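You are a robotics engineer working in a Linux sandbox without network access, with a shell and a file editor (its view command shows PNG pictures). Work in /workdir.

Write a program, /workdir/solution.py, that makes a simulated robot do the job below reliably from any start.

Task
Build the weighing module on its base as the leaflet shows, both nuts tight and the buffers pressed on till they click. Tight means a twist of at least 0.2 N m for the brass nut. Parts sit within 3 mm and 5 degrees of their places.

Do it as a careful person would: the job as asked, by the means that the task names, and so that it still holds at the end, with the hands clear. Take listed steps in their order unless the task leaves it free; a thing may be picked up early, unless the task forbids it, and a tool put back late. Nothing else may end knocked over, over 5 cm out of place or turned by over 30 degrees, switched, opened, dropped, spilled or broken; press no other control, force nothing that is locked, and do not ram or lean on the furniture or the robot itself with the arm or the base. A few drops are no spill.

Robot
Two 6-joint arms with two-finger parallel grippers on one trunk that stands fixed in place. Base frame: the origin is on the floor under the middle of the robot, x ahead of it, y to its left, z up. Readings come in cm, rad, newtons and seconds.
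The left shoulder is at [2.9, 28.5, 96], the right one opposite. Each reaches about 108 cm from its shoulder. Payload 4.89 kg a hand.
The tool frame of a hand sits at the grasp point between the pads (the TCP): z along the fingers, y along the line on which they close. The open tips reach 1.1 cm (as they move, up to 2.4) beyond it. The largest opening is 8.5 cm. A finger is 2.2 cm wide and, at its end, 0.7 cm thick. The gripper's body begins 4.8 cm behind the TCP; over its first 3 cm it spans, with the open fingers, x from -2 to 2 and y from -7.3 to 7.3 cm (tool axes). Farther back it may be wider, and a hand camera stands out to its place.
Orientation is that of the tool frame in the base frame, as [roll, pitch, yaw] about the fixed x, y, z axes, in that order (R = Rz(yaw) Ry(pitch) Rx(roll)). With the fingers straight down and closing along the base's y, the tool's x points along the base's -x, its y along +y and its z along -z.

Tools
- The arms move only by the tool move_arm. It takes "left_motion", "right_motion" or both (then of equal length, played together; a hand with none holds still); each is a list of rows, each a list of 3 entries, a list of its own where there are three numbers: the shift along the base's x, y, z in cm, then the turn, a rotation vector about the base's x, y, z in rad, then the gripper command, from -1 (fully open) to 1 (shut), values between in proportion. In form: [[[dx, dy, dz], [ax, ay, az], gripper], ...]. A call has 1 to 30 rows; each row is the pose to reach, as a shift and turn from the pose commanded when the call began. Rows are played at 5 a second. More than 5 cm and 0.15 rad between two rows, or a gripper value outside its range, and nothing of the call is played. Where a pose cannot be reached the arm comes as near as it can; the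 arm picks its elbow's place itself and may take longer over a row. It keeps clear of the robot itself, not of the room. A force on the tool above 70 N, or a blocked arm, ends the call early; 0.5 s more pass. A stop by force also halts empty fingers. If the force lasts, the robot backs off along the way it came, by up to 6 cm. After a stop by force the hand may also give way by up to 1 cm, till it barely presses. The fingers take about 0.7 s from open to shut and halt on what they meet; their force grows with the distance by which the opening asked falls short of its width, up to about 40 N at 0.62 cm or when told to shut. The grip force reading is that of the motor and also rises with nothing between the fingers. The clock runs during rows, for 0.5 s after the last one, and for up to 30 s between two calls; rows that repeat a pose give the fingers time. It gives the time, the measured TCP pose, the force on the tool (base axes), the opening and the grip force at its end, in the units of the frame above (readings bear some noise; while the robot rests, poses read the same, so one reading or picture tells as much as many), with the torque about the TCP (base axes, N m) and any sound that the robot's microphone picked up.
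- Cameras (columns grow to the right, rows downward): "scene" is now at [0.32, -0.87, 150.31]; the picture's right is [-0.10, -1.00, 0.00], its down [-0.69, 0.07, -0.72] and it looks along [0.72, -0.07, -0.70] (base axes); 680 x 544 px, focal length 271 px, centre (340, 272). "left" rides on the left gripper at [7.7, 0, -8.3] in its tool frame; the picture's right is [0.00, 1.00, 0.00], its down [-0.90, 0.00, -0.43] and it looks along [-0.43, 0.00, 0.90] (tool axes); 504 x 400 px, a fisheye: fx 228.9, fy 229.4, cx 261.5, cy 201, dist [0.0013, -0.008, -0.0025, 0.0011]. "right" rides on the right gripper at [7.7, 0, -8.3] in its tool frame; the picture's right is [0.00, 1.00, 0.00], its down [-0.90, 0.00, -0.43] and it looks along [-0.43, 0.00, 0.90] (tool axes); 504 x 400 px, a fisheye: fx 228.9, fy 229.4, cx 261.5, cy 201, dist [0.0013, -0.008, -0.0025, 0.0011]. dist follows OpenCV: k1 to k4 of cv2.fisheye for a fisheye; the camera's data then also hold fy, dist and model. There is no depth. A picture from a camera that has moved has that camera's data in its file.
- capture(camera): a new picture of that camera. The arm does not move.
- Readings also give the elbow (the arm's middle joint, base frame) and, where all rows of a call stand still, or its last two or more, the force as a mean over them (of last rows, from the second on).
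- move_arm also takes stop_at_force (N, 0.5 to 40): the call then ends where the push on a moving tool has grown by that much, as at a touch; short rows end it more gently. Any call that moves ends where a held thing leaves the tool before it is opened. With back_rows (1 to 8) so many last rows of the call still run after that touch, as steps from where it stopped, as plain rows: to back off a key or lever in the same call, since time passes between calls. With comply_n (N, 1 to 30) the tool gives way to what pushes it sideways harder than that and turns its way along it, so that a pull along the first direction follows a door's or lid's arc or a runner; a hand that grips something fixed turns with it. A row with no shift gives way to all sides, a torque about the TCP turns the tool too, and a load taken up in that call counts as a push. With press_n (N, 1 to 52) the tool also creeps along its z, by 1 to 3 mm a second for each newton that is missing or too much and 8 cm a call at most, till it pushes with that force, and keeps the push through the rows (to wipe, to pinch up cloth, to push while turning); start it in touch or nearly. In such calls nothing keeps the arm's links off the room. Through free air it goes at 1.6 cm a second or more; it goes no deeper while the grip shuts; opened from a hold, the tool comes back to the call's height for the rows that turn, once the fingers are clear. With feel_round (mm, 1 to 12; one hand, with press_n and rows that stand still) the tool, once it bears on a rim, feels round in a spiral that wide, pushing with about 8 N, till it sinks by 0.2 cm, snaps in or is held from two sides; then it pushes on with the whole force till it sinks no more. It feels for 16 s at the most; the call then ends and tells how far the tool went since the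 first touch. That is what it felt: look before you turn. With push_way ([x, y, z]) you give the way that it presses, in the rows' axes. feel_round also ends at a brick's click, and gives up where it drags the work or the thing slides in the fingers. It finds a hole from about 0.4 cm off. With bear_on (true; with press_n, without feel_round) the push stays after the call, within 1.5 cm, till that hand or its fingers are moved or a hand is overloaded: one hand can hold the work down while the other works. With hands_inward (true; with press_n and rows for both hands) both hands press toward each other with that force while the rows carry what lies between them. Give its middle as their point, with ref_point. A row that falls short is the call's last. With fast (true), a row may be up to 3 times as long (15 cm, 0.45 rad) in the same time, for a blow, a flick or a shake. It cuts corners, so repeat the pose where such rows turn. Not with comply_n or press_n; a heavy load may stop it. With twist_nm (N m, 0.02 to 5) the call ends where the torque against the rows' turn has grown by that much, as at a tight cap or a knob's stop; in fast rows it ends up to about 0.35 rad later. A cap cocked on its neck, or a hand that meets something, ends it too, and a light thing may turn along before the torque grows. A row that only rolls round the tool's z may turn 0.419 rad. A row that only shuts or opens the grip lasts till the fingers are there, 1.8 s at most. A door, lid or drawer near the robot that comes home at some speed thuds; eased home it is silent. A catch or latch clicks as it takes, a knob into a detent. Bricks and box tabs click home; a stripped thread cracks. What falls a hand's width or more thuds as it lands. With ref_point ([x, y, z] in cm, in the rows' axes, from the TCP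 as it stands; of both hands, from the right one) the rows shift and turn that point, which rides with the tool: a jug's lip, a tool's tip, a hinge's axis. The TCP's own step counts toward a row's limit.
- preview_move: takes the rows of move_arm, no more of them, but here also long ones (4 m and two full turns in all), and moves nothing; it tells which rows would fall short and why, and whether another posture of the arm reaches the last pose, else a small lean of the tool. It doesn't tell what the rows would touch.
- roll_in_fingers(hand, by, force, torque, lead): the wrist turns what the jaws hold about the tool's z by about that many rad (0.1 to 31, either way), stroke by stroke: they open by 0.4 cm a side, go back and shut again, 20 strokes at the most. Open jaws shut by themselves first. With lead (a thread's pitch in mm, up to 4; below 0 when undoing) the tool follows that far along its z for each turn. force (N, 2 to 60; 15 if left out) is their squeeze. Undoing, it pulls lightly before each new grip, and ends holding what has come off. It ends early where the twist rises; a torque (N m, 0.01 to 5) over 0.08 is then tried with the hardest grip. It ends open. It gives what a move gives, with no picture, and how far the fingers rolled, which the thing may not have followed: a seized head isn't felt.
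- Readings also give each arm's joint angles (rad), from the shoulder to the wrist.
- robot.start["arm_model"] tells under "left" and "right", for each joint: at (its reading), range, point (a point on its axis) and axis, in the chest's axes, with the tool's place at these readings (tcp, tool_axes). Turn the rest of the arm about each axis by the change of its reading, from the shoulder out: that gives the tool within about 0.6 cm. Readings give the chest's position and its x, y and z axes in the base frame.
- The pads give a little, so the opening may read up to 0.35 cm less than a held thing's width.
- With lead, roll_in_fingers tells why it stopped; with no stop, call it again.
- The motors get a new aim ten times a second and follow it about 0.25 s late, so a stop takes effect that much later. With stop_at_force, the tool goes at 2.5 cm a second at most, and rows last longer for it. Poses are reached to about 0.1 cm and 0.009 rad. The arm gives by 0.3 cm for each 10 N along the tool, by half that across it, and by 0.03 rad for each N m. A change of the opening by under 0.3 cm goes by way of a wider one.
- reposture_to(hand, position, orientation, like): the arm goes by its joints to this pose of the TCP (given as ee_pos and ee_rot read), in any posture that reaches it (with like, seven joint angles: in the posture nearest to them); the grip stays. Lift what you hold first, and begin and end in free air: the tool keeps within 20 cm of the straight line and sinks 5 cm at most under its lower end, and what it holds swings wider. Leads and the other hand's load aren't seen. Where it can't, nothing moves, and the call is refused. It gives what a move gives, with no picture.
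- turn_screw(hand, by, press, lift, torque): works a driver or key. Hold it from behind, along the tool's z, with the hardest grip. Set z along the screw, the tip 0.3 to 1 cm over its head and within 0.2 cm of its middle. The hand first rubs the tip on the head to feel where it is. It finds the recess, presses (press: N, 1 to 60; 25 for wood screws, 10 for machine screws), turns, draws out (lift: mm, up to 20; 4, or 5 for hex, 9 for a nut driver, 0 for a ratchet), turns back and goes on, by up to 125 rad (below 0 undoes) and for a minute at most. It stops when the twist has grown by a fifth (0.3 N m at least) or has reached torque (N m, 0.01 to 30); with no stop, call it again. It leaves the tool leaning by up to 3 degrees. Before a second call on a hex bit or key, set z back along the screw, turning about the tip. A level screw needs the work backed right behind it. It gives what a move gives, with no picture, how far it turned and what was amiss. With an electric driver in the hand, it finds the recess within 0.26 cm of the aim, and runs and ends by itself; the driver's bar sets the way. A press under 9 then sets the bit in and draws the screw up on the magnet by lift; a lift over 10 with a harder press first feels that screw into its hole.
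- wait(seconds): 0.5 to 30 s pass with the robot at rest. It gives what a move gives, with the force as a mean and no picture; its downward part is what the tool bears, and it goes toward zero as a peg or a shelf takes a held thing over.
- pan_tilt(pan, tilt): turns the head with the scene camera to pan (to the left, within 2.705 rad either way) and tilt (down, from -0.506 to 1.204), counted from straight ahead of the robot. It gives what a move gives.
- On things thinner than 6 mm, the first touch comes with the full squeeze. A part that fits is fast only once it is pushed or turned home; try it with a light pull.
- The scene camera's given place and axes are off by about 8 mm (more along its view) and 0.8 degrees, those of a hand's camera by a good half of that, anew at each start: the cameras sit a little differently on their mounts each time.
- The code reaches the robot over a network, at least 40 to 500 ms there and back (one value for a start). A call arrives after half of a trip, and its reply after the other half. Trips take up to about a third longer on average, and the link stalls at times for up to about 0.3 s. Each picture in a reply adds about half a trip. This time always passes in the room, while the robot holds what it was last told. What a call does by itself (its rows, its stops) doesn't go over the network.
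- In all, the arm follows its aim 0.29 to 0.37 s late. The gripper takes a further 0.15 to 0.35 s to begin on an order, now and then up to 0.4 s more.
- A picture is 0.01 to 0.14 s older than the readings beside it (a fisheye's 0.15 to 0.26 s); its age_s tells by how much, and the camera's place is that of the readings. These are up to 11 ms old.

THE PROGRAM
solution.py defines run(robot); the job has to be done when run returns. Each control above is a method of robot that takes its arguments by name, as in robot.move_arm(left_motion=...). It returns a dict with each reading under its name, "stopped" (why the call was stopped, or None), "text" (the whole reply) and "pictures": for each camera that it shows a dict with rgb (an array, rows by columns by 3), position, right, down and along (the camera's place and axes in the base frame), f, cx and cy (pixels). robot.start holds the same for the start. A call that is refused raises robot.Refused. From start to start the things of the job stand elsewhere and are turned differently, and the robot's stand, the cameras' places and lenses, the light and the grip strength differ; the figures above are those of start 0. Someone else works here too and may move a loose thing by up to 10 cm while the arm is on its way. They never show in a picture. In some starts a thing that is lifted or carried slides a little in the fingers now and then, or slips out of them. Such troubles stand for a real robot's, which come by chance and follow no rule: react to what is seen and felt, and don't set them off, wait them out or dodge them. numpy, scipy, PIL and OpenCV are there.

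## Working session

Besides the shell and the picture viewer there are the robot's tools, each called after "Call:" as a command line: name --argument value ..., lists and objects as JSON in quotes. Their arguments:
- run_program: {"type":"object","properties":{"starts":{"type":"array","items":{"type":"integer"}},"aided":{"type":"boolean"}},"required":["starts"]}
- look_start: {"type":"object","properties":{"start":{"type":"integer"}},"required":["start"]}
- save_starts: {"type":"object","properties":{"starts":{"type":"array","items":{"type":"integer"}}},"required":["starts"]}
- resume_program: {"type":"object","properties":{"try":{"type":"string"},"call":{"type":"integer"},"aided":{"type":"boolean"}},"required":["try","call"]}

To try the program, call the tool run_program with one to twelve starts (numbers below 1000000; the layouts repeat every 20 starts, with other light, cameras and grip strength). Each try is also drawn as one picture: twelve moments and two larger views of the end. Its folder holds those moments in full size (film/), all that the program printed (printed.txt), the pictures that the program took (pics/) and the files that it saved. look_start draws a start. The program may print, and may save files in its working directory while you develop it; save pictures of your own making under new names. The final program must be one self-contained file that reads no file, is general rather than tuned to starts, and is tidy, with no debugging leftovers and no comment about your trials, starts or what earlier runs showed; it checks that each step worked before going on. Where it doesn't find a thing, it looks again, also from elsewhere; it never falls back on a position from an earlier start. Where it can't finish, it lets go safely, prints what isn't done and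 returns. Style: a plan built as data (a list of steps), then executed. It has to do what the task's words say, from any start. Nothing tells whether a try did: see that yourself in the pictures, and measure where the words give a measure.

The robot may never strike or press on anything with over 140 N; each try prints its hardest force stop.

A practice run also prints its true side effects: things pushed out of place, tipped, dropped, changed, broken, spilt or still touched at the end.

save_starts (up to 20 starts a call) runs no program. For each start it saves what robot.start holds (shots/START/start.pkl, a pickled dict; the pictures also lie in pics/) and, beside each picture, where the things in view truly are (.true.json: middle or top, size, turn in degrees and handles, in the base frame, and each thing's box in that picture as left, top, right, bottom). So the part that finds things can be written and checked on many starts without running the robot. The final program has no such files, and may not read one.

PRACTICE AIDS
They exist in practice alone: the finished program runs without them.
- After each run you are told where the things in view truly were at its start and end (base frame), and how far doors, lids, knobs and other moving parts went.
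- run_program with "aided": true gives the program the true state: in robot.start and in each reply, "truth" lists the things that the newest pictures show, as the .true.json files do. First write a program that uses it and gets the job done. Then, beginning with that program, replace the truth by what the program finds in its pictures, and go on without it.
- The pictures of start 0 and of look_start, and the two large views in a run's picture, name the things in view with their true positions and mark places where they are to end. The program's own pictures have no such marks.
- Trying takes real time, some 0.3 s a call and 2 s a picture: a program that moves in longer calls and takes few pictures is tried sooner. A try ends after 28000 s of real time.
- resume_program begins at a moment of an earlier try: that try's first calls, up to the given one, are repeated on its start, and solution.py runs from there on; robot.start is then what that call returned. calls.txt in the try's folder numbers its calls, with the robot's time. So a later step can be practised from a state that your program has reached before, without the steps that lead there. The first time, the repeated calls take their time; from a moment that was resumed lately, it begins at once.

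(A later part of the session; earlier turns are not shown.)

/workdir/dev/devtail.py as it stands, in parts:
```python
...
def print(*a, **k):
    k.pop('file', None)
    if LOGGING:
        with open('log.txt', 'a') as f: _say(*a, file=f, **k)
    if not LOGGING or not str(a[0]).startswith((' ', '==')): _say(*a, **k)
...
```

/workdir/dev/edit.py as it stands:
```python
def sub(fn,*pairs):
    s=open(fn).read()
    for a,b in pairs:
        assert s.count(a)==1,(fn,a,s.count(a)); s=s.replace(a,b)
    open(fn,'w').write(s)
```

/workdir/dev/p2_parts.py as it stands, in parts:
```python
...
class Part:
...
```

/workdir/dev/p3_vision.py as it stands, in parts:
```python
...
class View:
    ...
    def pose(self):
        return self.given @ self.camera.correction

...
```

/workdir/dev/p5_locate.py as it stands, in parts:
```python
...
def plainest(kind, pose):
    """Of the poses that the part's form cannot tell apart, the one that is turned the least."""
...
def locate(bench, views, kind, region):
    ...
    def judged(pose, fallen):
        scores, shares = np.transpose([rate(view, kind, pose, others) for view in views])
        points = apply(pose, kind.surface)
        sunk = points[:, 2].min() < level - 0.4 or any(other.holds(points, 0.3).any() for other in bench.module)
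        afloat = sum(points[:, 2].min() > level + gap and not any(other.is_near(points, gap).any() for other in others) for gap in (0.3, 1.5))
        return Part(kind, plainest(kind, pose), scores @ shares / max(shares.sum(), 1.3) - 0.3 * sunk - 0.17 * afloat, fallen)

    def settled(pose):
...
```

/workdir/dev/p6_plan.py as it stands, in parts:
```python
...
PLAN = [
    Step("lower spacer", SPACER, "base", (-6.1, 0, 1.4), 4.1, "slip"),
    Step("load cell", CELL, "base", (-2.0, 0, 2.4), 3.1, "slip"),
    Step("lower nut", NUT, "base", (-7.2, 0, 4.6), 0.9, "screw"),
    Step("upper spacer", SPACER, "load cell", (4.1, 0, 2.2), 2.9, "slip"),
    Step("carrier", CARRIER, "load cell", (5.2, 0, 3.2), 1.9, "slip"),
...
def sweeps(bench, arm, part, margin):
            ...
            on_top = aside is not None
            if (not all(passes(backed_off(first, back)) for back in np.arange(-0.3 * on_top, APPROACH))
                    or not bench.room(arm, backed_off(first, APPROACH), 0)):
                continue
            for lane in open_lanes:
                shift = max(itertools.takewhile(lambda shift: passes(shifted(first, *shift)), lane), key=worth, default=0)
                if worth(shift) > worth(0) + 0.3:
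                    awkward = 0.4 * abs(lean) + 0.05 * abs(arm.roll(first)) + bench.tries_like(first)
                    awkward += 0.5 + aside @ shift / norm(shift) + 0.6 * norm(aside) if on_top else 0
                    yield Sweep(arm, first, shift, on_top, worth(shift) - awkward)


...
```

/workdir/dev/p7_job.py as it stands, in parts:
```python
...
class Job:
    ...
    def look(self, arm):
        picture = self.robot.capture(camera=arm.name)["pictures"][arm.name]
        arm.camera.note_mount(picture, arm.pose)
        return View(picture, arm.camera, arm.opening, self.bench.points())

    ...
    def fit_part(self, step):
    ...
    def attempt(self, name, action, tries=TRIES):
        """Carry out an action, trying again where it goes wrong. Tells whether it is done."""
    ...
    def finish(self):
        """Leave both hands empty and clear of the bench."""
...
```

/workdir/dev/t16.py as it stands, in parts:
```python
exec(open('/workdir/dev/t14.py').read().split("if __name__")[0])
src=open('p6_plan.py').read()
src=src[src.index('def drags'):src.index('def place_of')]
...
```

```bash
cd /workdir/dev; sed -n 331,700p p7_job.py; cat p8_run.py
```

```text
    def put_down(self, arm, step):
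        """Stand the held part on a free spot from which the right hand can fit it."""
        bench, kind, measured = self.bench, arm.held.kind, False
        place = free_spot(bench, arm, self.right, step if step.kind is kind else LAST_STEP[kind])
        self.travel(arm, arm.within_reach(shifted(place @ release_for(arm.held, arm.width), dz=2.5), 0.2))
        with contextlib.suppress(Trouble):
            self.measure_hold(arm)
            measured = True
        tool = place @ release_for(arm.held, arm.width)
        arm.move(arm.within_reach(shifted(tool, dz=2.0), 0.2))
        near = shifted(tool, dz=0.5)
        arm.play(arm.path(arm.aim, near, step=0.4) + arm.path(near, shifted(tool, dz=-0.2), step=0.1), stop_at_force=4)
        if not arm.gripping:
            raise Trouble(f"the {kind.name} slipped out of the fingers")
        if measured and arm.pose[2, 3] > tool[2, 3] + 0.7:
            arm.move(arm.within_reach(shifted(tool, dz=4.0), 0.2), step=1.0)
            bench.avoid(place[:3, 3])
            raise Trouble(f"the {kind.name} met something where it was to be put down")
        tilted = tilt_of(tool @ arm.held.pose) > 0.06
        part = self.let_go(arm, APPROACH, 0.7 if tilted else 1.2)
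        if tilted or not measured or part.pose[2, 3] > bench.z + 0.3:
            bench.astray.append(part)
        else:
            bench.loose.append(Part(kind, place))
            self.sight(arm, bench.loose[-1])

    def fetch(self, step):
        """Get a part for the step into the right hand, if need be by way of a better spot."""
        bench = self.bench
        for _ in range(12):
            self.find_strays()
            if not any(part.kind is step.kind for part in bench.loose) and not any(self.search(step.kind) for _ in range(2)):
                raise DeadEnd(f"no {step.kind.name} is to be seen")
            arm, grasp, direct = self.choose(step) or (None, None, False)
            if grasp is None and bench.fallen:
                self.sweep_out(bench.fallen[0])
            elif grasp is None:
                next(part for part in bench.loose if part.kind is step.kind).fallen = True
            elif self.close_in(arm, grasp) and self.pick(arm, grasp):
                if direct:
                    return
                self.put_down(arm, step)
        raise Trouble(f"the {step.kind.name} could not be fetched")

    # -- fitting a part

    def seat(self, step):
        arm = self.right
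        seat = seat_for(self.bench, arm, step, arm.held.pose, arm.width)
        if seat is None:
            raise Trouble(f"the {step.kind.name} is held badly for its place")
        return seat

    def line_up(self, step):
        """Hold the part just above its pins; gives the tool pose at which it is home."""
        arm, taken = self.right, self.right.held.centre
        for move, height in ((self.travel, 2.0), (Arm.move, HOVER)):
            move(arm, arm.within_reach(shifted(self.seat(step), dz=step.pins + height) @ inverse(arm.held.pose), 0.1))
            view = self.measure_hold(arm)
            if step.kind.period == 0 and norm(arm.held.centre - taken) > 0.5:
                raise Trouble(f"the {step.kind.name} has slid in the fingers")
            self.track_base([view], 0.5, [Part(step.kind, view.tool @ arm.held.pose)])
        home = self.seat(step) @ inverse(arm.held.pose)
        arm.move(shifted(home, dz=step.pins + HOVER - 0.3))
        return home

    def gap(self, home):
        """How far above its place the held part is."""
        arm = self.right
        if not arm.gripping:
            raise Trouble(f"the {arm.held.kind.name} slipped out of the fingers")
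        return arm.pose[2, 3] - home[2, 3]

    def lower(self, step, home, force):
        """Down along the pins until the part bears on something."""
        arm, heights = self.right, [step.pins + 0.3, step.pins - 0.3, 0.3, -0.3]
        rows = arm.path(arm.aim, shifted(home, dz=heights[0]))
        for start, end, length in zip(heights, heights[1:], (0.1, 0.3, 0.1)):
            rows += arm.path(shifted(home, dz=start), shifted(home, dz=end), step=length)
        arm.play(rows, stop_at_force=force)

    def lift_off(self, step, home, why):
        arm = self.right
        arm.move(shifted(arm.aim, dz=step.pins + HOVER - self.gap(home)), step=0.5)
        raise Trouble(f"the {step.kind.name} {why}")

    def ease_on(self, step, home, depth):
        """Slide the part down its pins to `depth` above home, feeling for the way where it catches."""
        self.lower(step, home, 6)
        for width in (3, 3, 4, 5):
            if self.gap(home) >= depth:
                self.right.press(10, feel_round=width, push_way=[0, 0, -1])
        if self.gap(home) >= depth:
            self.lift_off(step, home, "did not go onto its pins")

    def slip(self, step, home):
        """Put a part with two holes on a stud and a dowel, and square it up within their play."""
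        arm = self.right
        self.ease_on(step, home, SEATED)
        pins = frame(apply(arm.pose @ arm.held.pose, step.kind.holes))
        arm.move(about(pins, frame(turn=turn_between(arm.pose, home)), arm.pose), stop_at_force=6)
        arm.play(arm.path(arm.aim, shifted(arm.aim, dz=-0.5), step=0.1), stop_at_force=3)

    def lay(self, step, home):
        """Set the pan on the buffers, whose cones draw it into place."""
        for aside in (np.zeros(3), *(0.3 * ring(6))):
            self.lower(step, shifted(home, *aside), 4)
            if self.gap(home) < 0.55:
                return
            self.right.move(shifted(self.right.aim, dz=0.5), step=0.3)
        self.lift_off(step, home, "did not go over the buffers' tips")

    def holds_fast(self):
        """Pull lightly at the part in the fingers."""
        arm = self.right
        start = arm.pose
        stuck = not arm.play(arm.path(start, shifted(start, dz=0.7), step=0.08), stop_at_force=6)
        return stuck and arm.gripping and arm.pose[2, 3] - start[2, 3] < 0.25

    def screw(self, step, home):
        arm = self.right
        self.ease_on(step, home, step.pins - 0.17)
        stud = frame(apply(arm.aim @ arm.held.pose, (0, 0, 0)))
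        angles = np.arange(0.13, arm.roll(arm.aim) + Arm.WRIST_LIMIT - 0.3, 0.13)
        turns = list(itertools.takewhile(lambda pose: arm.slack(pose) > 0, (about(stud, flat(0, 0, 0, -angle), arm.aim) for angle in angles)))
        arm.press(5, turns, twist_nm=0.15)
        if not self.holds_fast():
            self.lift_off(step, home, "did not take its thread")
        self.tighten(step, LEAST_ROLL)

    def tighten(self, step, least_roll):
        arm, rolled, twists = self.right, 0.0, []
        for _ in range(15):
            self.centre_on_nut(step)
            reply = arm.use("roll_in_fingers", by=31, lead=PITCH, torque=TIGHT)
            rolled += reply["fingers rolled"]
            if rolled >= least_roll and (reply["stopped"] or reply["fingers rolled"] < 2 * reply["strokes"]):
                twists.append(self.twist_borne())
                if max(twists) >= TIGHT - 0.02 or sum(twist > TIGHT_ENOUGH for twist in twists) >= 3:
                    return
        self.let_go(arm, step.pins + 3)
        raise DeadEnd("the nut is on its thread, but does not come down tight")

    def centre_on_nut(self, step):
        """Take hold of the nut anew if the hand leans, is off its axis or has sunk along it."""
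        arm = self.right
        foot = np.maximum(apply(arm.pose @ arm.held.pose, (0, 0, 0)), (-math.inf, -math.inf, place_of(self.bench, step)[2, 3]))
        tool = hold_on_nut(arm, foot)
        off = inverse(arm.pose) @ tool
        if abs(off[0, 3]) > 0.12 or abs(off[2, 3]) > 0.18 or tilt_of(off) > 0.03:
            arm.work_fingers(arm.width + 1.0)
            arm.held.pose = inverse(tool) @ frame(foot)
            arm.move(tool, step=0.1, stop_at_force=6)

    def twist_borne(self):
        """Twist the nut by small steps; gives the most that it bears before it turns or the pads slip."""
        arm = self.right
        arm.grip = 1 - 2 * arm.opening / FULL_OPENING
        arm.work_fingers(0)
        torques = []
        while len(torques) < 12 and max(torques, default=0) < TIGHT - 0.02 and arm.roll(arm.aim) > -Arm.WRIST_LIMIT:
            arm.play([arm.aim @ flat(0, 0, 0, 0.03)] * 2)
            torques.append(arm.read("moment")[2])
        return max(torques, default=0)

    def click(self, step, home):
        """Press a buffer onto its pin till it is heard to snap home."""
        arm = self.right
        arm.sounds = ""
        self.lower(step, home, 6)
        for force, feeling in ((10, {"feel_round": 3}), (14, {}), (10, {"feel_round": 4}), (20, {})):
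            if not self.snapped() and (feeling or self.gap(home) < step.pins - 0.2):
                arm.press(force, push_way=[0, 0, -1], **feeling)
        if not self.snapped():
            self.lift_off(step, home, "did not click")

    def snapped(self):
        sounds = self.right.sounds
        return max(sounds.rfind("snap"), sounds.rfind("click")) > sounds.rfind("pop")

    def inspect(self, step):
        """Look from two sides at a part that has been let go on its place, and see that it sits there."""
        arm, bench = self.right, self.bench
        heading, yaw = arm.posture(arm.aim)[1], arm.unwound(arm.aim)[6]
        aside = viewpoint(arm, bench.built[step.name].centre, 19, yaw + math.copysign(1.5, heading - yaw))
        views = [self.look(arm), self.look_from(arm, aside)]
        self.track_base(views, 0.2)
        if step.fixing == "screw":
            *below, clamped, nut = bench.module
            clamped.pose = fit_turned(views, clamped, nut.pose, below + [nut] + bench.loose)
        part = bench.built.pop(step.name)
        place, others = place_of(bench, step), bench.module + bench.loose
        part.pose = fit_free(views, part.kind, place, others)
        part.score = max(agreement(view, part.kind, part.pose, others)[0] for view in views)
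        error = inverse(place) @ part.pose
        if part.score < 0.35:
            bench.astray.append(part)
            raise Trouble(f"the {step.kind.name} is not to be seen at its place")
        askew = max(abs(yaw_of(error)), tilt_of(error)) > ANGLE_TOLERANCE
        if step.fixing in ("slip", "lay") and (askew or norm(error[:2, 3]) > PLACE_TOLERANCE or error[2, 3] > SEATED + 0.1):
            bench.loose.append(Part(part.kind, part.pose, part.score, fallen=True))
            raise Trouble(f"the {step.kind.name} does not sit right")
        part.pose = place @ flat(error[0, 3], error[1, 3], 0, yaw_of(error))
        bench.built[step.name] = part
        return error

    def come_down(self, tool, opening):
        """Bring the right hand's open fingers down round a part of the module."""
        arm = self.right
        self.travel(arm, viewpoint_over(self.bench, arm, tool))
        arm.work_fingers(opening)
        arm.move(arm.within_reach(backed_off(tool, APPROACH), 0.1))
        if not arm.move(backed_off(tool, 3.2), tool, step=0.4, stop_at_force=8):
            arm.move(arm.within_reach(backed_off(tool, APPROACH), 0.1), step=1.5)
            raise Trouble("the fingers met something on the module")

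    def straighten(self, step):
        """If the part under the nut has turned along with it, pinch it back into line and do the nut up again."""
        arm, bench = self.right, self.bench
        clamped, nut = bench.module[-2:]
        place = place_of(bench, PLAN[PLAN.index(step) - 1])
        length = distance(clamped.centre, nut.centre) + clamped.kind.radius
        if abs(yaw_of(inverse(place) @ clamped.pose)) * length > SKEW_TOLERANCE:
            clamped.pose = place
            grasp = best_grasp(bench, arm, clamped, lambda grasp: distance(grasp.tool[:3, 3], nut.centre) > 0.7 * length)
            if grasp:
                self.come_down(grasp.tool, grasp.opening)
                self.nut_loosened = True
                arm.work_fingers(0)
                arm.work_fingers(grasp.opening)
                arm.move(backed_off(grasp.tool, APPROACH), step=1.0)
        if self.nut_loosened:
            tool, width = hold_on_nut(arm, nut.pose[:3, 3]), NUT.grips[0].width
            self.come_down(tool, width + 1.4)
            arm.held, arm.width = Part(NUT, inverse(tool) @ nut.pose), width
            self.tighten(step, 0)
            self.let_go(arm, step.pins + 3)
            self.nut_loosened = False
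            self.inspect(step)

    # -- the steps, and what is done when one goes wrong

    def recover(self, step):
        """Empty the hands and find out again where things are."""
        for arm in (self.right, self.left):
            if arm.gripping:
                self.put_down(arm, step)
            elif arm.held:
                self.bench.astray.append(Part(arm.held.kind, arm.aim @ arm.held.pose))
                arm.held = None
                arm.move(arm.within_reach(shifted(arm.aim, dz=6)), step=1.5)
                arm.work_fingers(FULL_OPENING)
        if self.base_astray:
            self.find_base(self.survey())
            self.base_astray = False

    def fit_part(self, step):
        self.recover(step)
        if step.name not in self.bench.built:
            self.fetch(step)
            getattr(self, step.fixing)(step, self.line_up(step))
            self.let_go(self.right, step.pins + 3)
            self.bench.built[step.name] = Part(step.kind, place_of(self.bench, step))
        self.inspect(step)
        for _ in range(2 * (step.fixing == "screw")):
            self.straighten(step)

    def attempt(self, name, action, tries=TRIES):
        """Carry out an action, trying again where it goes wrong. Tells whether it is done."""
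        for _ in range(tries):
            try:
                action()
                return True
            except (Trouble, self.robot.Refused) as trouble:
                print(f"{name}: {trouble}")
                if isinstance(trouble, DeadEnd):
                    break
        return False

    def finish(self):
        """Leave both hands empty and clear of the bench."""
        for arm in (self.right, self.left):
            if arm.gripping:
                self.attempt("putting down", lambda: self.put_down(arm, LAST_STEP[arm.held.kind]), 2)
            if not self.attempt("drawing back", lambda: self.park(arm), 1):
                arm.move(arm.within_reach(shifted(arm.aim, dz=self.bench.z + 26 - arm.aim[2, 3])))
                self.attempt("drawing back", lambda: self.park(arm), 1)


def run(robot):
    job, undone = Job(robot), list(PLAN)
    try:
        if job.attempt("getting to know the bench", job.prepare, 3):
            while undone and job.attempt(undone[0].name, lambda: job.fit_part(undone[0])):
                undone.pop(0)
    finally:
        job.finish()
        print(f"Not done: {', '.join(step.name for step in undone)}." if undone else "The module is built.")
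```

```bash
cd /workdir/dev; cat edit.py; cat t26.py; cat sum26.sh; cat t35.py; cat e9.py; cat e7.py; cat devtail.py; ls /workdir/runs
```

```text
def sub(fn,*pairs):
    s=open(fn).read()
    for a,b in pairs:
        assert s.count(a)==1,(fn,a,s.count(a)); s=s.replace(a,b)
    open(fn,'w').write(s)
# t26.py RUNS [-k kind] : replay distinct study cases against truth
exec(open("lib.py").read())
import sys,re
from multiprocessing import Pool
def cases(runs):
    A=[]
    for d in sorted(sum((glob.glob(f'/workdir/runs/{int(r):03d}_start*') for r in runs),[])):
        run=re.sub(r'.*/0*(\d+)_start',r'\1_',d); cur=None; seen=set()
        for l in open(d+'/log.txt'):
            m=re.match(r'  \[(\d+)\] look \w+ for (\w+)',l)
            if m and m.group(2)=='study': cur=[int(m.group(1))]
            elif m and m.group(2)=='look_from' and cur and len(cur)<5: cur.append(int(m.group(1)))
            elif l.startswith('  study') and cur:
                g=re.match(r'  study (.*?) \[\s*(\S+)\s+(\S+?)\s*\] (True|False)',l)
                T=[(eval(a),float(b) if b!='None' else 0,float(c) if c!='None' else 0) for a,b,c in re.findall(r'(\[[^\]]*\]) yaw (\S+) tilt ([^;\s]+)',l.split('TRUTH')[1])]
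                spot=(float(g[2]),float(g[3])); key=(g[1],round(spot[0]/5),round(spot[1]/5),tuple(sorted(tuple(np.round(t[0])) for t in T)))
                if key not in seen: A.append((run,cur,g[1],spot,T,g[4]))
                seen.add(key); cur=None
            elif m: cur=None
    return A
def one(a):
    run,ns,kind,spot,T,was=a; kind=_KINDS[kind]
    L=[load_look(run,n) for n in ns]; b=L[-1][1].bench
    spot=apply(L[0][0].pose,(0,0,0)); sight=L[0][0].tool[:3,:3]@(-0.25,0,0.968); spot=spot+sight*(b.z+1.5-spot[2])/sight[2]
    t=time.time(); p=locate(b,[l[0] for l in L],kind,region_about(spot,18))
    unknown=[t_ for t_ in T if not any(o.kind is kind and distance(o.centre,t_[0])<1.2 for o in b.module+b.loose) and distance(t_[0],spot)<16]
    tr=min(unknown,key=lambda t_:distance(t_[0],p.centre if p else spot),default=None)
    good=bool(p and tr and distance(tr[0],p.centre)<(1.0 if kind is CELL else .6) and abs(wrap(math.degrees(tilt_of(p.pose))-tr[2],180 if kind is SPACER else 720))<14)
    tag=('ok  ' if good else 'MISS') if tr else ('none' if not p or p.score<0.45 else 'FALSE')
    return f"{tag} {run} {ns[0]} {kind.name} was {was} {time.time()-t:.0f}s "+(f"{p.centre.round(1)} tilt {math.degrees(tilt_of(p.pose)):.0f} s{p.score:.2f} {'fallen' if p.fallen else 'stands'}" if p else 'None')+(f" | true {tr[0]} tilt {tr[2]}" if tr else '')
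if __name__=='__main__':
    a=sys.argv[1:]; k=a[a.index('-k')+1] if '-k' in a else ''; a=a[:a.index('-k')] if '-k' in a else a
    A=[c for c in cases(a) if re.search(k,c[2]+c[0])]
    with Pool(2) as P:
        for r in P.imap(one,A): print(r,flush=True)
f=$1; wc -l $f; grep '^ok' $f | awk '{k=$4" "$5; n[k]++; for(i=1;i<=NF;i++) if($i~/^s0\.|^s1\./){v=substr($i,2)+0; if(!(k in m)||v<m[k])m[k]=v}} END{for(k in n)print k,n[k],"min",m[k]}'; grep -v '^ok' $f | grep -v '^none' | cut -c1-130
exec(open("lib.py").read())
for run,n0 in (('21_45',378),('21_47',354),('20_35',358),('20_36',322),('20_37',301),('20_30',519),('20_33',287),('20_31',243)):
    ns=[n for n in looks(run) if n>=n0][:5]
    L=[load_look(run,n) for n in ns]; job=L[-1][1]; b=job.bench; kind=b.astray[0].kind
    part=locate(b,[l[0] for l in L],kind,region_about(b.astray[0].centre,18)); b.loose.append(part); b.astray=[]; out=''; c0=part.centre
    for it in range(4):
        G=[(a.name,g) for a in (job.right,job.left) if (g:=best_grasp(b,a,part))]
        if G: out+=' '.join(f'G {n} cost {g.cost:.1f} lean {math.acos(min(1,-g.tool[2,2])):.2f}' for n,g in G); break
        t=time.time()
        for m in (.25,0,-.3):
            S=[d for a in (job.right,job.left) for d in sweeps(b,a,part,m)]
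            if S: break
        if not S: out+='X'; break
        s=max(S,key=lambda o:o.worth); out+=f'{"drag" if s.on_top else "PUSH"} {s.arm.name} m{m} {s.shift.round(1)} lean {math.acos(min(1,-s.first[2,2])):.2f} n{len(S)} {time.time()-t:.0f}s; '; part.pose=shifted(part.pose,*s.shift)
    print(run,kind.name,'in base',apply(inverse(b.built['base'].pose),c0).round(1),out)
def experiment(job):
    job.nut_loosened = False
    undone = list(PLAN[2:])
    try:
        while undone and job.attempt(undone[0].name, lambda: job.fit_part(undone[0])):
            undone.pop(0)
    finally:
        job.finish()
        print('Not done:', [s.name for s in undone])
def with_drops(job, steps, drops, seed):
    """drops: step name -> number of forced drops"""
    rng, travel = np.random.default_rng(seed), Job.travel
    def dropping(s, arm, goal):
        if arm.held and arm.gripping and drops.get(s.step_name, 0) > 0 and sys._getframe(1).f_code.co_name == 'line_up':
            drops[s.step_name] -= 1
            way = way_to(s.bench, arm, goal)
            k = max(1, int(len(way) * rng.uniform(0.55, 0.95)))
            lean = rng.normal(size=2) * 0.2
            arm.move(*way[:k], arm.within_reach(shifted(way[k - 1], dz=1.5) @ frame(turn=(*lean, 0))), step=3.0)
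            print('  FORCED DROP', arm.held.kind.name, _d(arm.aim @ arm.held.pose), 'in base', apply(inverse(s.bench.built['base'].pose), (arm.aim @ arm.held.pose)[:3, 3]).round(1))
            arm.work_fingers(FULL_OPENING); arm.move(shifted(arm.aim, dz=4)); arm.work_fingers(0)
            raise Trouble('forced drop')
        return travel(s, arm, goal)
    Job.travel = dropping
    undone = list(steps)
    try:
        if job.attempt('prepare', job.prepare, 3):
            while undone:
                job.step_name = undone[0].name
                if not job.attempt(undone[0].name, lambda: job.fit_part(undone[0]), TRIES + 1): break
                undone.pop(0)
    finally:
        job.finish()
        print('Not done:', [s.name for s in undone])
def experiment(job):
    seed = int(abs(job.robot.start['right_ee_pos'][0] * 100 + job.robot.start['left_ee_pos'][1] * 1000))
    drops = [{'lower spacer': 1, 'upper nut': 1, 'buffer 2': 1}, {'load cell': 1, 'buffer 1': 1, 'pan': 1},
             {'upper spacer': 1, 'carrier': 1, 'buffer 4': 1}, {'carrier': 1, 'buffer 3': 1, 'pan': 1}][seed % 4]
    print('drops', drops)
    with_drops(job, PLAN, drops, seed)

# ======================= development harness (not part of the final program)
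import pickle, io, os, sys, time, traceback, json
np.set_printoptions(precision=3, suppress=True, linewidth=200)
_say = print
def print(*a, **k):
    k.pop('file', None)
    if LOGGING:
        with open('log.txt', 'a') as f: _say(*a, file=f, **k)
    if not LOGGING or not str(a[0]).startswith((' ', '==')): _say(*a, **k)
LOGGING = CALL0 is not None
_kn = lambda k: k.name
_KINDS = {_kn(k): k for k in LOOSE_KINDS + (BASE,)}
class _Spy:
    def __init__(s, robot): s.r = robot; s.start = robot.start; s.Refused = robot.Refused; s.n = CALL0; s.pics = 0; s.truth = None; s.t0 = time.time()
    def __getattr__(s, name):
        f = getattr(s.r, name)
        def g(**kw):
            if s.n > 850: raise RuntimeError('call budget')
            r = f(**kw); s.n += 1
            h = kw.get('hand') or ('left' if 'left_motion' in kw else 'right')
            if name == 'capture': s.pics += 1; s.truth = r.get('truth')
            elif h + '_ee_pos' in r and VERBOSE:
                o = {k: v for k, v in kw.items() if 'motion' not in k}
                print(f"  [{s.n}] t={r['time']} {name} {h[0]} n={len(kw.get(h + '_motion', []))} {o or ''} p={r[h + '_ee_pos']} r={r[h + '_ee_rot']} F={r.get(h + '_mean force') or r[h + '_ft_force']} M={r[h + '_moment']} w={r[h + '_grip_width']} g={r[h + '_gripper_force']}", r['stopped'] or '',
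                      {k: v for k, v in r.items() if not k.startswith(('left', 'right', 'chest', 'head')) and k not in ('time', 'text', 'stopped', 'pictures', 'truth')} or '')
                if name != 'move_arm' or set(o) - {'stop_at_force'} or r['stopped'] or 'sound' in r['text'].lower(): print('     TEXT', ' | '.join(l for l in r['text'].split('\n') if not l.startswith(('left', 'right', 'chest', 'head', 'time'))))
            return r
        return g
class _P(pickle.Pickler):
    def persistent_id(s, o):
        if isinstance(o, Kind): return 'K' + _kn(o)
        if isinstance(o, _Spy): return 'R'
        if isinstance(o, type) and o.__name__ in ('Job', 'Arm', 'Bench', 'Part', 'Camera', 'Grasp', 'Step'): return 'C' + o.__name__
class _U(pickle.Unpickler):
    robot = None
    def persistent_load(s, p): return _KINDS[p[1:].rstrip('-1')] if p[0] == 'K' else s.robot if p == 'R' else globals()[p[1:]]
def _save(o, fn):
    with open(fn, 'wb') as f: _P(f).dump(o)
Bench.in_vain = []
def _load(fn, robot=None):
    u = _U(open(fn, 'rb')); u.robot = robot; return u.load()
def _d(p): return f"({p[0, 3]:.2f},{p[1, 3]:.2f},{p[2, 3]:.2f}) yaw {math.degrees(yaw_of(p)):.1f} tilt {math.degrees(tilt_of(p)):.1f}"
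def _strip(job):
    for a in (job.left, job.right): a.reply = {k: v for k, v in a.reply.items() if k != 'pictures'}
def _wrap(cls, name, before=None, after=None):
    if not hasattr(cls, name): return
    f = getattr(cls, name)
    def g(s, *a, **k):
        c = before(s, *a) if before else None
        try: r = f(s, *a, **k)
        except Trouble as e:
            if not getattr(e, 'shown', 0): print(f'!! Trouble in {name} at call {s.robot.n}: {e}'); e.shown = 1
            raise
        if after: after(s, r, c, *a)
        return r
    setattr(cls, name, g)
def _ck(s, label):
    _strip(s); _save(s, f'ck_{s.robot.n}.pkl'); print(f'== {label} (checkpoint {s.robot.n})')
def _after_look(s, v, c, arm):
    _strip(s); pic = dict(v.lens); pic['rgb'] = cv2.imencode('.png', np.ascontiguousarray(pic['rgb']))[1]
    s.truth = s.robot.truth; _save((pic, arm.name, s, sys._getframe(2).f_code.co_name), f'look_{s.robot.n}.pkl')
    if VERBOSE: print(f'  [{s.robot.n}] look {arm.name} for {sys._getframe(2).f_code.co_name}')
    if s.robot.truth:
        T = s.robot.truth; T = T['things'] if isinstance(T, dict) else T
        near = [t for t in T if 'centre' in t and (distance(t['centre'], arm.aim[:3, 3]) < 9 or t.get('tilt', 0) > 3) and t['name'] == getattr(s, 'now', '') and 'centre' in t]
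        print('  truth', '; '.join(f"{t['name']} {t['centre']} yaw {t.get('yaw')} tilt {t.get('tilt')}" for t in near))
def _truth(s, kind):
    T = s.robot.truth or []; T = T['things'] if isinstance(T, dict) else T
    return 'TRUTH ' + '; '.join(f"{t.get('centre')} yaw {t.get('yaw')} tilt {t.get('tilt')}" for t in T if t['name'] == kind.name)
def _stock(s, *a):
    print('  loose:', '; '.join(f'{_kn(p.kind).split()[-1]} ({p.centre[0]:.1f},{p.centre[1]:.1f}) {math.degrees(yaw_of(p.pose)):.0f} s{p.score:.2f}' + (f' tilt {math.degrees(tilt_of(p.pose)):.0f}' if tilt_of(p.pose) > .1 else '') for p in s.bench.loose))
_wrap(Job, 'look', None, _after_look)
_wrap(Job, 'fit_part', lambda s, st: (setattr(s, 'now', st.kind.name), _ck(s, st.name)))
_wrap(Job, 'line_up', lambda s, st: _ck(s, 'line_up ' + st.name), lambda s, r, c, st: None)
_wrap(Job, 'take_stock', None, _stock)
_wrap(Job, 'calibrate', None, lambda s, r, c, V, *a: print('  calibrated', V[0].camera.correction[:3, 3], turn_between(np.eye(4), V[0].camera.correction), 'base', _d(s.bench.built['base'].pose), 'mount', V[0].camera.mount[:3, 3], 'agree', [round(agreement(v, BASE, s.bench.built['base'].pose, s.bench.loose)[0], 2) for v in V]))
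_wrap(Job, 'choose', None, lambda s, r, c, *a: print('  choose', r[0].name, 'direct' if r[2] else 'MOVE', _kn(r[1].part.kind), _d(r[1].part.pose), f'cost {r[1].cost:.2f} lean {math.acos(min(1, -r[1].tool[2, 2])):.2f} w {r[1].width} open {r[1].opening:.1f}') if r else print('  choose None'))
_wrap(Job, 'sweep_out', lambda s, p: p.centre, lambda s, r, c, p: print('  dragged', p.kind.name, c.round(1), '->', p.centre.round(1)))
_wrap(Job, 'sight', None, lambda s, r, c, arm, p: print('  sight', r, _d(p.pose)))
_wrap(Job, 'pick', None, lambda s, r, c, arm, g: print('  pick', r, arm.opening))
_wrap(Job, 'measure_hold', lambda s, arm: arm.held.pose.copy(), lambda s, r, c, arm: print('  hold moved', (arm.held.pose[:3, 3] - c[:3, 3]), turn_between(c, arm.held.pose), 'agree %.2f %.2f' % agreement(r, arm.held.kind, r.tool @ arm.held.pose), 'centre', Part(arm.held.kind, r.tool @ arm.held.pose).centre.round(2)))
_wrap(Job, 'lower', None, lambda s, r, c, st, home, f: print('  lower gap %.2f' % (s.right.pose[2, 3] - home[2, 3])))
for _n in ('slip', 'lay', 'click', 'screw'): _wrap(Job, _n, None, lambda s, r, c, st, home: print('  fitted, off home', s.right.pose[:3, 3] - home[:3, 3], turn_between(home, s.right.pose)))
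_wrap(Job, 'track_base', lambda s, *a: s.bench.built['base'].pose.copy(), lambda s, r, c, *a: print('  base moved', _d(inverse(c) @ s.bench.built['base'].pose)) if norm((c - s.bench.built['base'].pose)[:3, 3]) > 0.05 else None)
_wrap(Job, 'search', lambda s, k: print('  SEARCH', k.name), _stock)
_wrap(Job, 'study', None, lambda s, r, c, k, spot: print('  study', k.name, np.round(spot[:2], 1), r, *((lambda p: ('centre', p.centre.round(2), _d(p.pose), 'up', p.pose[2, :3].round(2), 's%.2f' % p.score, 'fallen' if p.fallen else 'stands'))(s.bench.loose[-1]) if r else ()), _truth(s, k)))
_wrap(Job, 'put_down', None, lambda s, r, c, arm, st: print('  put down; astray', [_d(p.pose) for p in s.bench.astray]))
_wrap(Job, 'inspect', None, lambda s, r, c, st, *a: print('  inspect', st.name, 'err', _d(r), 'score %.2f' % s.bench.built[st.name].score, 'in base frame', _d(inverse(s.bench.built['base'].pose) @ s.bench.built[st.name].pose), 'world', _d(s.bench.built[st.name].pose)) if st.name in s.bench.built else None)
for _n in ('travel', 'pick', 'fetch', 'put_down', 'find_base'): _wrap(Job, _n)
_real_run = run
def run(robot):
    spy = _Spy(robot)
    try:
        if RESUME:
            job = _load(RESUME, spy)
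            for a in (job.left, job.right):
                if a.name + '_ee_pos' in robot.start: a.reply = robot.start
            experiment(job)
        elif 'experiment' in globals():
            experiment(Job(spy))
        else:
            _real_run(spy)
    except Exception:
        print(traceback.format_exc(limit=-3))
    print('calls', spy.n, 'pictures', spy.pics, 'cpu', round(time.process_time()), 'real', round(time.time() - spy.t0))
002_start2
003_start0
004_start0
005_start7
006_start7
007_start7
008_start7
009_start7
010_start7
011_start7
012_start7
013_start7
014_start7
015_start7
016_start12
016_start3
016_start7
017_start1
017_start10
017_start11
017_start12
017_start13
017_start14
017_start4
017_start5
017_start6
017_start7
017_start8
017_start9
018_start0
018_start1
018_start10
018_start12
018_start13
018_start2
018_start3
018_start4
018_start6
018_start7
018_start8
018_start9
019_start15
019_start16
019_start17
019_start18
019_start19
019_start20
019_start21
019_start22
019_start23
019_start24
019_start26
019_start27
020_start25
020_start28
020_start29
020_start30
020_start31
020_start32
020_start33
020_start34
020_start35
020_start36
020_start37
020_start38
021_start39
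021_start40
021_start41
021_start42
021_start43
021_start44
021_start45
021_start46
021_start47
021_start48
021_start49
021_start52
022_start52
023_start52
024_start52
```

```bash
cd /workdir/dev; cp -r . /tmp/dev_bak24 2>/dev/null; python - <<'E'
from edit import sub
sub('p5_locate.py',
("""        return Part(kind, plainest(kind, pose), scores @ shares / max(shares.sum(), 1.3) - 0.3 * sunk - 0.17 * afloat, fallen)
""","""        face_down = pose[2, :3] @ kind.look(pose).up < 0
        return Part(kind, plainest(kind, pose), scores @ shares / max(shares.sum(), 1.3) - 0.3 * sunk - 0.17 * (afloat + face_down), fallen)
"""))
sub('p6_plan.py',("awkward += 0.5 + aside @ shift","awkward += 2.0 + aside @ shift"))
E
cat lib.py | head -30; python t35.py; grep -n "== \|dragged\|choose\|study\|Trouble" /workdir/runs/021_start47/log.txt | cut -c1-170 | sed -n 30,80p
```

```text
import glob,pickle,json,time,sys
for _f in sorted(glob.glob('/workdir/dev/p[0-9]_*.py')): exec(compile(open(_f).read(),_f,'exec'))
np.set_printoptions(precision=3,suppress=True,linewidth=170)
BP=grid_points(62,104,-60,24,74,1.0).reshape(-1,3)
def tool_of(r,h): return frame(r[h+'_ee_pos'],Rotation.from_euler('xyz',r[h+'_ee_rot']).as_rotvec())
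def draw(view,parts,z=2,crop=True,pad=10):
    im=cv2.resize(np.clip(view.image*[130,150,140],0,255).astype(np.uint8)[:,:,::-1],None,fx=z,fy=z,interpolation=cv2.INTER_CUBIC); U=[]
    for p in parts:
        e=expected_edges(view,p.kind.shape,p.pose,()); U.append(e.pixels)
        for u in e.pixels: cv2.circle(im,(int((u[0]+.5)*z),int((u[1]+.5)*z)),1 if z>2 else 0,(0,255,255),-1)
    if crop and U and len(np.vstack(U)):
        U=np.vstack(U); lo=np.maximum(U.min(0)-pad,0)*z; hi=(U.max(0)+pad)*z; im=im[int(lo[1]):int(hi[1]),int(lo[0]):int(hi[0])]
    return im[::-1,::-1]
def sheet(ims,cols,fn='/workdir/v/z.png'):
    h=max(i.shape[0] for i in ims); w=max(i.shape[1] for i in ims)
    out=np.zeros((h*((len(ims)+cols-1)//cols),w*cols,3),np.uint8)
    for k,i in enumerate(ims): out[k//cols*h:k//cols*h+i.shape[0],k%cols*w:k%cols*w+i.shape[1]]=i if i.ndim==3 else i[...,None]
    cv2.imwrite(fn,out)
VERBOSE=False;RESUME=None;CALL0=None
_t=open('/workdir/dev/devtail.py').read(); exec(_t[:_t.index("_wrap(Job, 'look'")])
def rundir(run):
    r,_,s=str(run).partition('_'); return glob.glob(f'/workdir/runs/{int(r):03d}_start{s or "*"}')[0]
def load_look(run,n):
    fn=f'{rundir(run)}/look_{n}.pkl'
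    pic,name,job,why=_load(fn); pic['rgb']=cv2.imdecode(pic['rgb'],1); arm=getattr(job,name)
    return View(pic,arm.camera,arm.opening,job.bench.points()),job,arm,why
def looks(run): return sorted(int(f.split('_')[-1][:-4]) for f in glob.glob(f'{rundir(run)}/look_*.pkl'))
21_45 pan buffer in base [ 7.7 -4.1  2.4] PUSH right m0.25 [0.  1.4 0. ] lean 1.02 n6 2s; drag right m0.25 [-6.3  0.   0. ] lean 0.70 n45 2s; G right cost 3.0 lean 0.55 G left cost 3.1 lean 0.55
21_47 pan buffer in base [ 6.1 -3.2  2.3] drag right m0.25 [-5.5  3.2  0. ] lean 0.70 n16 1s; G right cost 5.0 lean 0.00 G left cost 5.0 lean 0.00
20_35 pan buffer in base [ 5.5 -4.5  2.4] G right cost 7.8 lean 0.31 G left cost 7.9 lean 0.31
20_36 pan buffer in base [2.2 3.5 2.3] drag right m0.25 [ 1.8 -1.1  0. ] lean 0.30 n4 1s; drag right m0.25 [ 2.8 -0.   0. ] lean 0.00 n102 1s; G right cost 6.5 lean 0.00
20_37 pan buffer in base [6.1 1.3 8.2] G right cost 2.9 lean 0.02 G left cost 3.7 lean 0.55
20_30 weighing pan in base [ 5.8 -1.3 10.5] G right cost 2.9 lean 0.05 G left cost 3.2 lean 0.30
20_33 brass nut in base [3.3 5.7 2.3] X
20_31 pan carrier in base [-4.7 -0.1  7.3] G right cost 2.7 lean 0.01 G left cost 4.0 lean 0.55
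471:  choose right direct brass nut (85.70,-27.08,73.99) yaw 0.0 tilt 0.0 cost 0.00 lean 0.00 w 2.65 open 4.5
485:== line_up upper nut (checkpoint 277)
523:== buffer 1 (checkpoint 298)
524:  choose right direct pan buffer (90.35,-24.41,73.99) yaw 0.0 tilt 0.0 cost 0.18 lean 0.00 w 1.78 open 3.6
538:== line_up buffer 1 (checkpoint 306)
563:== buffer 2 (checkpoint 319)
564:  choose right direct pan buffer (77.22,-43.44,73.99) yaw -0.0 tilt 0.0 cost 0.02 lean 0.00 w 1.78 open 3.6
578:== line_up buffer 2 (checkpoint 327)
603:== buffer 3 (checkpoint 340)
604:  choose right direct pan buffer (68.00,-25.30,73.99) yaw -0.0 tilt 0.0 cost 0.01 lean 0.00 w 1.78 open 3.6
618:== line_up buffer 3 (checkpoint 348)
624:!! Trouble in line_up at call 352: forced drop
626:== buffer 3 (checkpoint 352)
630:  [356] look right for study
644:  study pan buffer [ 79.6 -16.8] True centre [ 82.03 -17.12  76.3 ] (80.49,-16.96,76.37) yaw -5.8 tilt 92.6 up [-1.    0.   -0.05] s0.76 fallen TRUTH [82.0, -17.1, 76
645:  choose None
655:  dragged pan buffer [ 82.  -17.1  76.3] -> [ 76.6 -14.   76.3]
658:  [374] look right for study
672:  study pan buffer [ 76.6 -14. ] True centre [ 82.06 -16.97  76.33] (80.52,-16.87,76.34) yaw -3.8 tilt 90.7 up [-1.    0.   -0.01] s0.74 fallen TRUTH [82.0, -16.9, 76
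673:  choose None
682:  dragged pan buffer [ 82.1 -17.   76.3] -> [ 81.4 -15.8  76.3]
685:  [391] look right for study
699:  study pan buffer [ 81.4 -15.8] True centre [ 82.04 -16.32  76.3 ] (80.49,-16.43,76.31) yaw 3.9 tilt 90.7 up [-1.    0.   -0.01] s0.74 fallen TRUTH [82.0, -16.3, 76.
700:  choose None
709:  dragged pan buffer [ 82.  -16.3  76.3] -> [ 75.4 -12.5  76.3]
712:  [408] look right for study
726:  study pan buffer [ 75.4 -12.5] True centre [ 81.78 -15.07  76.37] (80.28,-15.48,76.43) yaw 15.3 tilt 92.2 up [-1.    0.   -0.04] s0.77 fallen TRUTH [81.8, -15.0, 76
727:  choose None
736:  dragged pan buffer [ 81.8 -15.1  76.4] -> [ 75.5 -15.1  76.4]
739:  [425] look right for study
753:  study pan buffer [ 75.5 -15.1] True centre [ 81.84 -15.26  76.34] (80.38,-15.79,76.37) yaw 20.1 tilt 90.9 up [-1.    0.   -0.02] s0.79 fallen TRUTH [81.8, -15.2, 76
754:  choose None
766:  dragged pan buffer [ 81.8 -15.3  76.3] -> [ 75.5 -15.3  76.3]
770:  [446] look right for study
784:  study pan buffer [ 75.5 -15.3] True centre [ 81.66 -14.69  76.35] (80.29,-15.42,76.34) yaw 28.1 tilt 89.7 up [-1.    0.    0.01] s0.80 fallen TRUTH [81.6, -14.7, 76
785:  choose None
795:  dragged pan buffer [ 81.7 -14.7  76.3] -> [ 76.1 -14.7  76.3]
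798:  [464] look right for study
812:  study pan buffer [ 76.1 -14.7] True centre [ 81.04 -14.19  76.32] (79.88,-15.22,76.33) yaw 41.9 tilt 90.3 up [-1.    0.   -0.01] s0.80 fallen TRUTH [81.0, -14.2, 76
813:  choose None
823:  dragged pan buffer [ 81.  -14.2  76.3] -> [ 76.8 -14.2  76.3]
826:  [482] look right for study
840:  study pan buffer [ 76.8 -14.2] True centre [ 73.71 -13.86  74.93] (74.42,-15.23,74.95) yaw 117.3 tilt 90.7 up [-1.    0.   -0.01] s0.79 fallen TRUTH [73.7, -13.8, 7
841:  choose left MOVE pan buffer (74.42,-15.23,74.95) yaw 117.3 tilt 90.7 cost 3.24 lean 0.55 w 1.78 open 3.6
872:  choose right direct pan buffer (73.12,-11.92,73.99) yaw -90.0 tilt 0.0 cost 0.01 lean 0.00 w 1.78 open 3.6
887:== line_up buffer 3 (checkpoint 519)
912:== buffer 4 (checkpoint 532)
913:  choose right direct pan buffer (69.29,-17.34,73.99) yaw 0.0 tilt 0.0 cost 0.02 lean 0.00 w 1.78 open 3.6
927:== line_up buffer 4 (checkpoint 540)
950:== pan (checkpoint 552)
951:  choose right direct weighing pan (86.66,-41.27,73.99) yaw 94.7 tilt 0.0 cost 0.20 lean 0.00 w 0.3 open 2.1
```

```bash
cd /workdir/dev; cat > e9.py <<'E'
def experiment(job):
    job.nut_loosened = False
    undone = [s for s in PLAN if s.name not in job.bench.built][:1]
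    try:
        while undone and job.attempt(undone[0].name, lambda: job.fit_part(undone[0]), 2):
            undone.pop(0)
    finally:
        job.finish()
        print('Not done:', [s.name for s in undone])
E
cat build.py; cp /workdir/runs/021_start45/ck_376.pkl /workdir/; python build.py dev e9.py /workdir/ck_376.pkl; grep -n "^37[4-8]" /workdir/runs/021_start45/calls.txt | cut -c1-200; (python t26.py 18 19 20 21 -k pan > /tmp/reg_pan.txt 2>&1 &)
```

```text
import sys,glob,re
# build.py final | dev [exp.py] [checkpoint] [-q]
src=''.join(open(f).read() for f in sorted(glob.glob('/workdir/dev/p[0-9]_*.py')))
a=[x for x in sys.argv[1:] if x!='-q']
if a[0]=='dev':
    ck=a[2] if len(a)>2 else None
    src+=f"\nVERBOSE={'-q' not in sys.argv}\nRESUME={ck!r}\nCALL0={int(re.search(r'ck_(\d+)',ck).group(1)) if ck else 0}\n"+open('/workdir/dev/devtail.py').read()
    if len(a)>1 and a[1]!='-': src+=open(a[1]).read()
compile(src,'solution.py','exec')
open('/workdir/solution.py','w').write(src)
print(len(src.splitlines()),'lines')
2248 lines
374:374 1217.3 s move_arm
375:375 1218.7 s move_arm
376:376 1220.6 s move_arm
377:377 1222.6 s move_arm
378:378 1224.7 s move_arm
```

Call:
resume_program --try "021_start45" --call 376 --aided true

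```text
start 45: the program ran to its end; ended at 2804 s after 454 calls; force stops 0; side effects: none; picture: runs/025_start45/film.png
truly, at the start (base frame, cm): spacer block middle [97.5, -7.2, 74.5], turned 129.0 degrees; load cell middle [69.4, 2.1, 76.5], turned 132.0 degrees; spacer block middle [74.5, 13.1, 74.5], turned 64.0 degrees; pan carrier middle [91.2, 11.9, 74.9], turned 27.0 degrees; weighing pan middle [92.9, -36.1, 75.0], turned -22.0 degrees; brass nut middle [71.0, -22.0, 74.8], turned -12.0 degrees; brass nut middle [77.3, -44.7, 74.8], turned 29.0 degrees; pan buffer middle [76.9, -34.8, 75.5], turned -24.0 degrees; pan buffer middle [72.3, -37.7, 75.5], turned -132.0 degrees; pan buffer middle [64.3, -37.2, 75.5], turned -148.0 degrees; white plug middle [70.1, -65.0, 74.7], turned -90.0 degrees; yellow plug middle [66.2, -70.0, 74.7], turned -90.0 degrees; red plug middle [74.0, -70.0, 74.7], turned -90.0 degrees; green plug middle [77.9, -65.0, 74.7], turned -90.0 degrees
truly, at the end (base frame, cm): spacer block middle [85.2, -13.0, 79.1], turned 90.0 degrees; load cell middle [85.2, -8.9, 78.9], turned -90.0 degrees; spacer block middle [85.1, -4.9, 75.9], turned 90.0 degrees; pan carrier middle [85.1, -14.2, 80.5], turned 90.0 degrees; weighing pan middle [92.9, -36.1, 75.0], turned -22.0 degrees; brass nut middle [85.2, -3.8, 79.4], turned 61.0 degrees; brass nut middle [85.1, -14.1, 81.4], turned 160.0 degrees; pan buffer middle [81.7, -17.6, 76.3], turned -51.0 degrees; pan buffer middle [80.6, -19.2, 82.1], turned -102.0 degrees; pan buffer middle [89.6, -19.2, 82.1], turned -148.0 degrees; white plug middle [70.1, -65.0, 74.7], turned -90.0 degrees; yellow plug middle [66.2, -70.0, 74.7], turned -90.0 degrees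; green plug middle [77.9, -65.0, 74.7], turned -90.0 degrees; red plug middle [74.0, -70.0, 74.7], turned -90.0 degrees
!! Trouble in fetch at call 608: the pan buffer could not be fetched
buffer 3: the pan buffer could not be fetched
!! Trouble in fetch at call 828: the pan buffer could not be fetched
buffer 3: the pan buffer could not be fetched
Not done: ['buffer 3']
calls 830 pictures 120 cpu 252 real 1968
```

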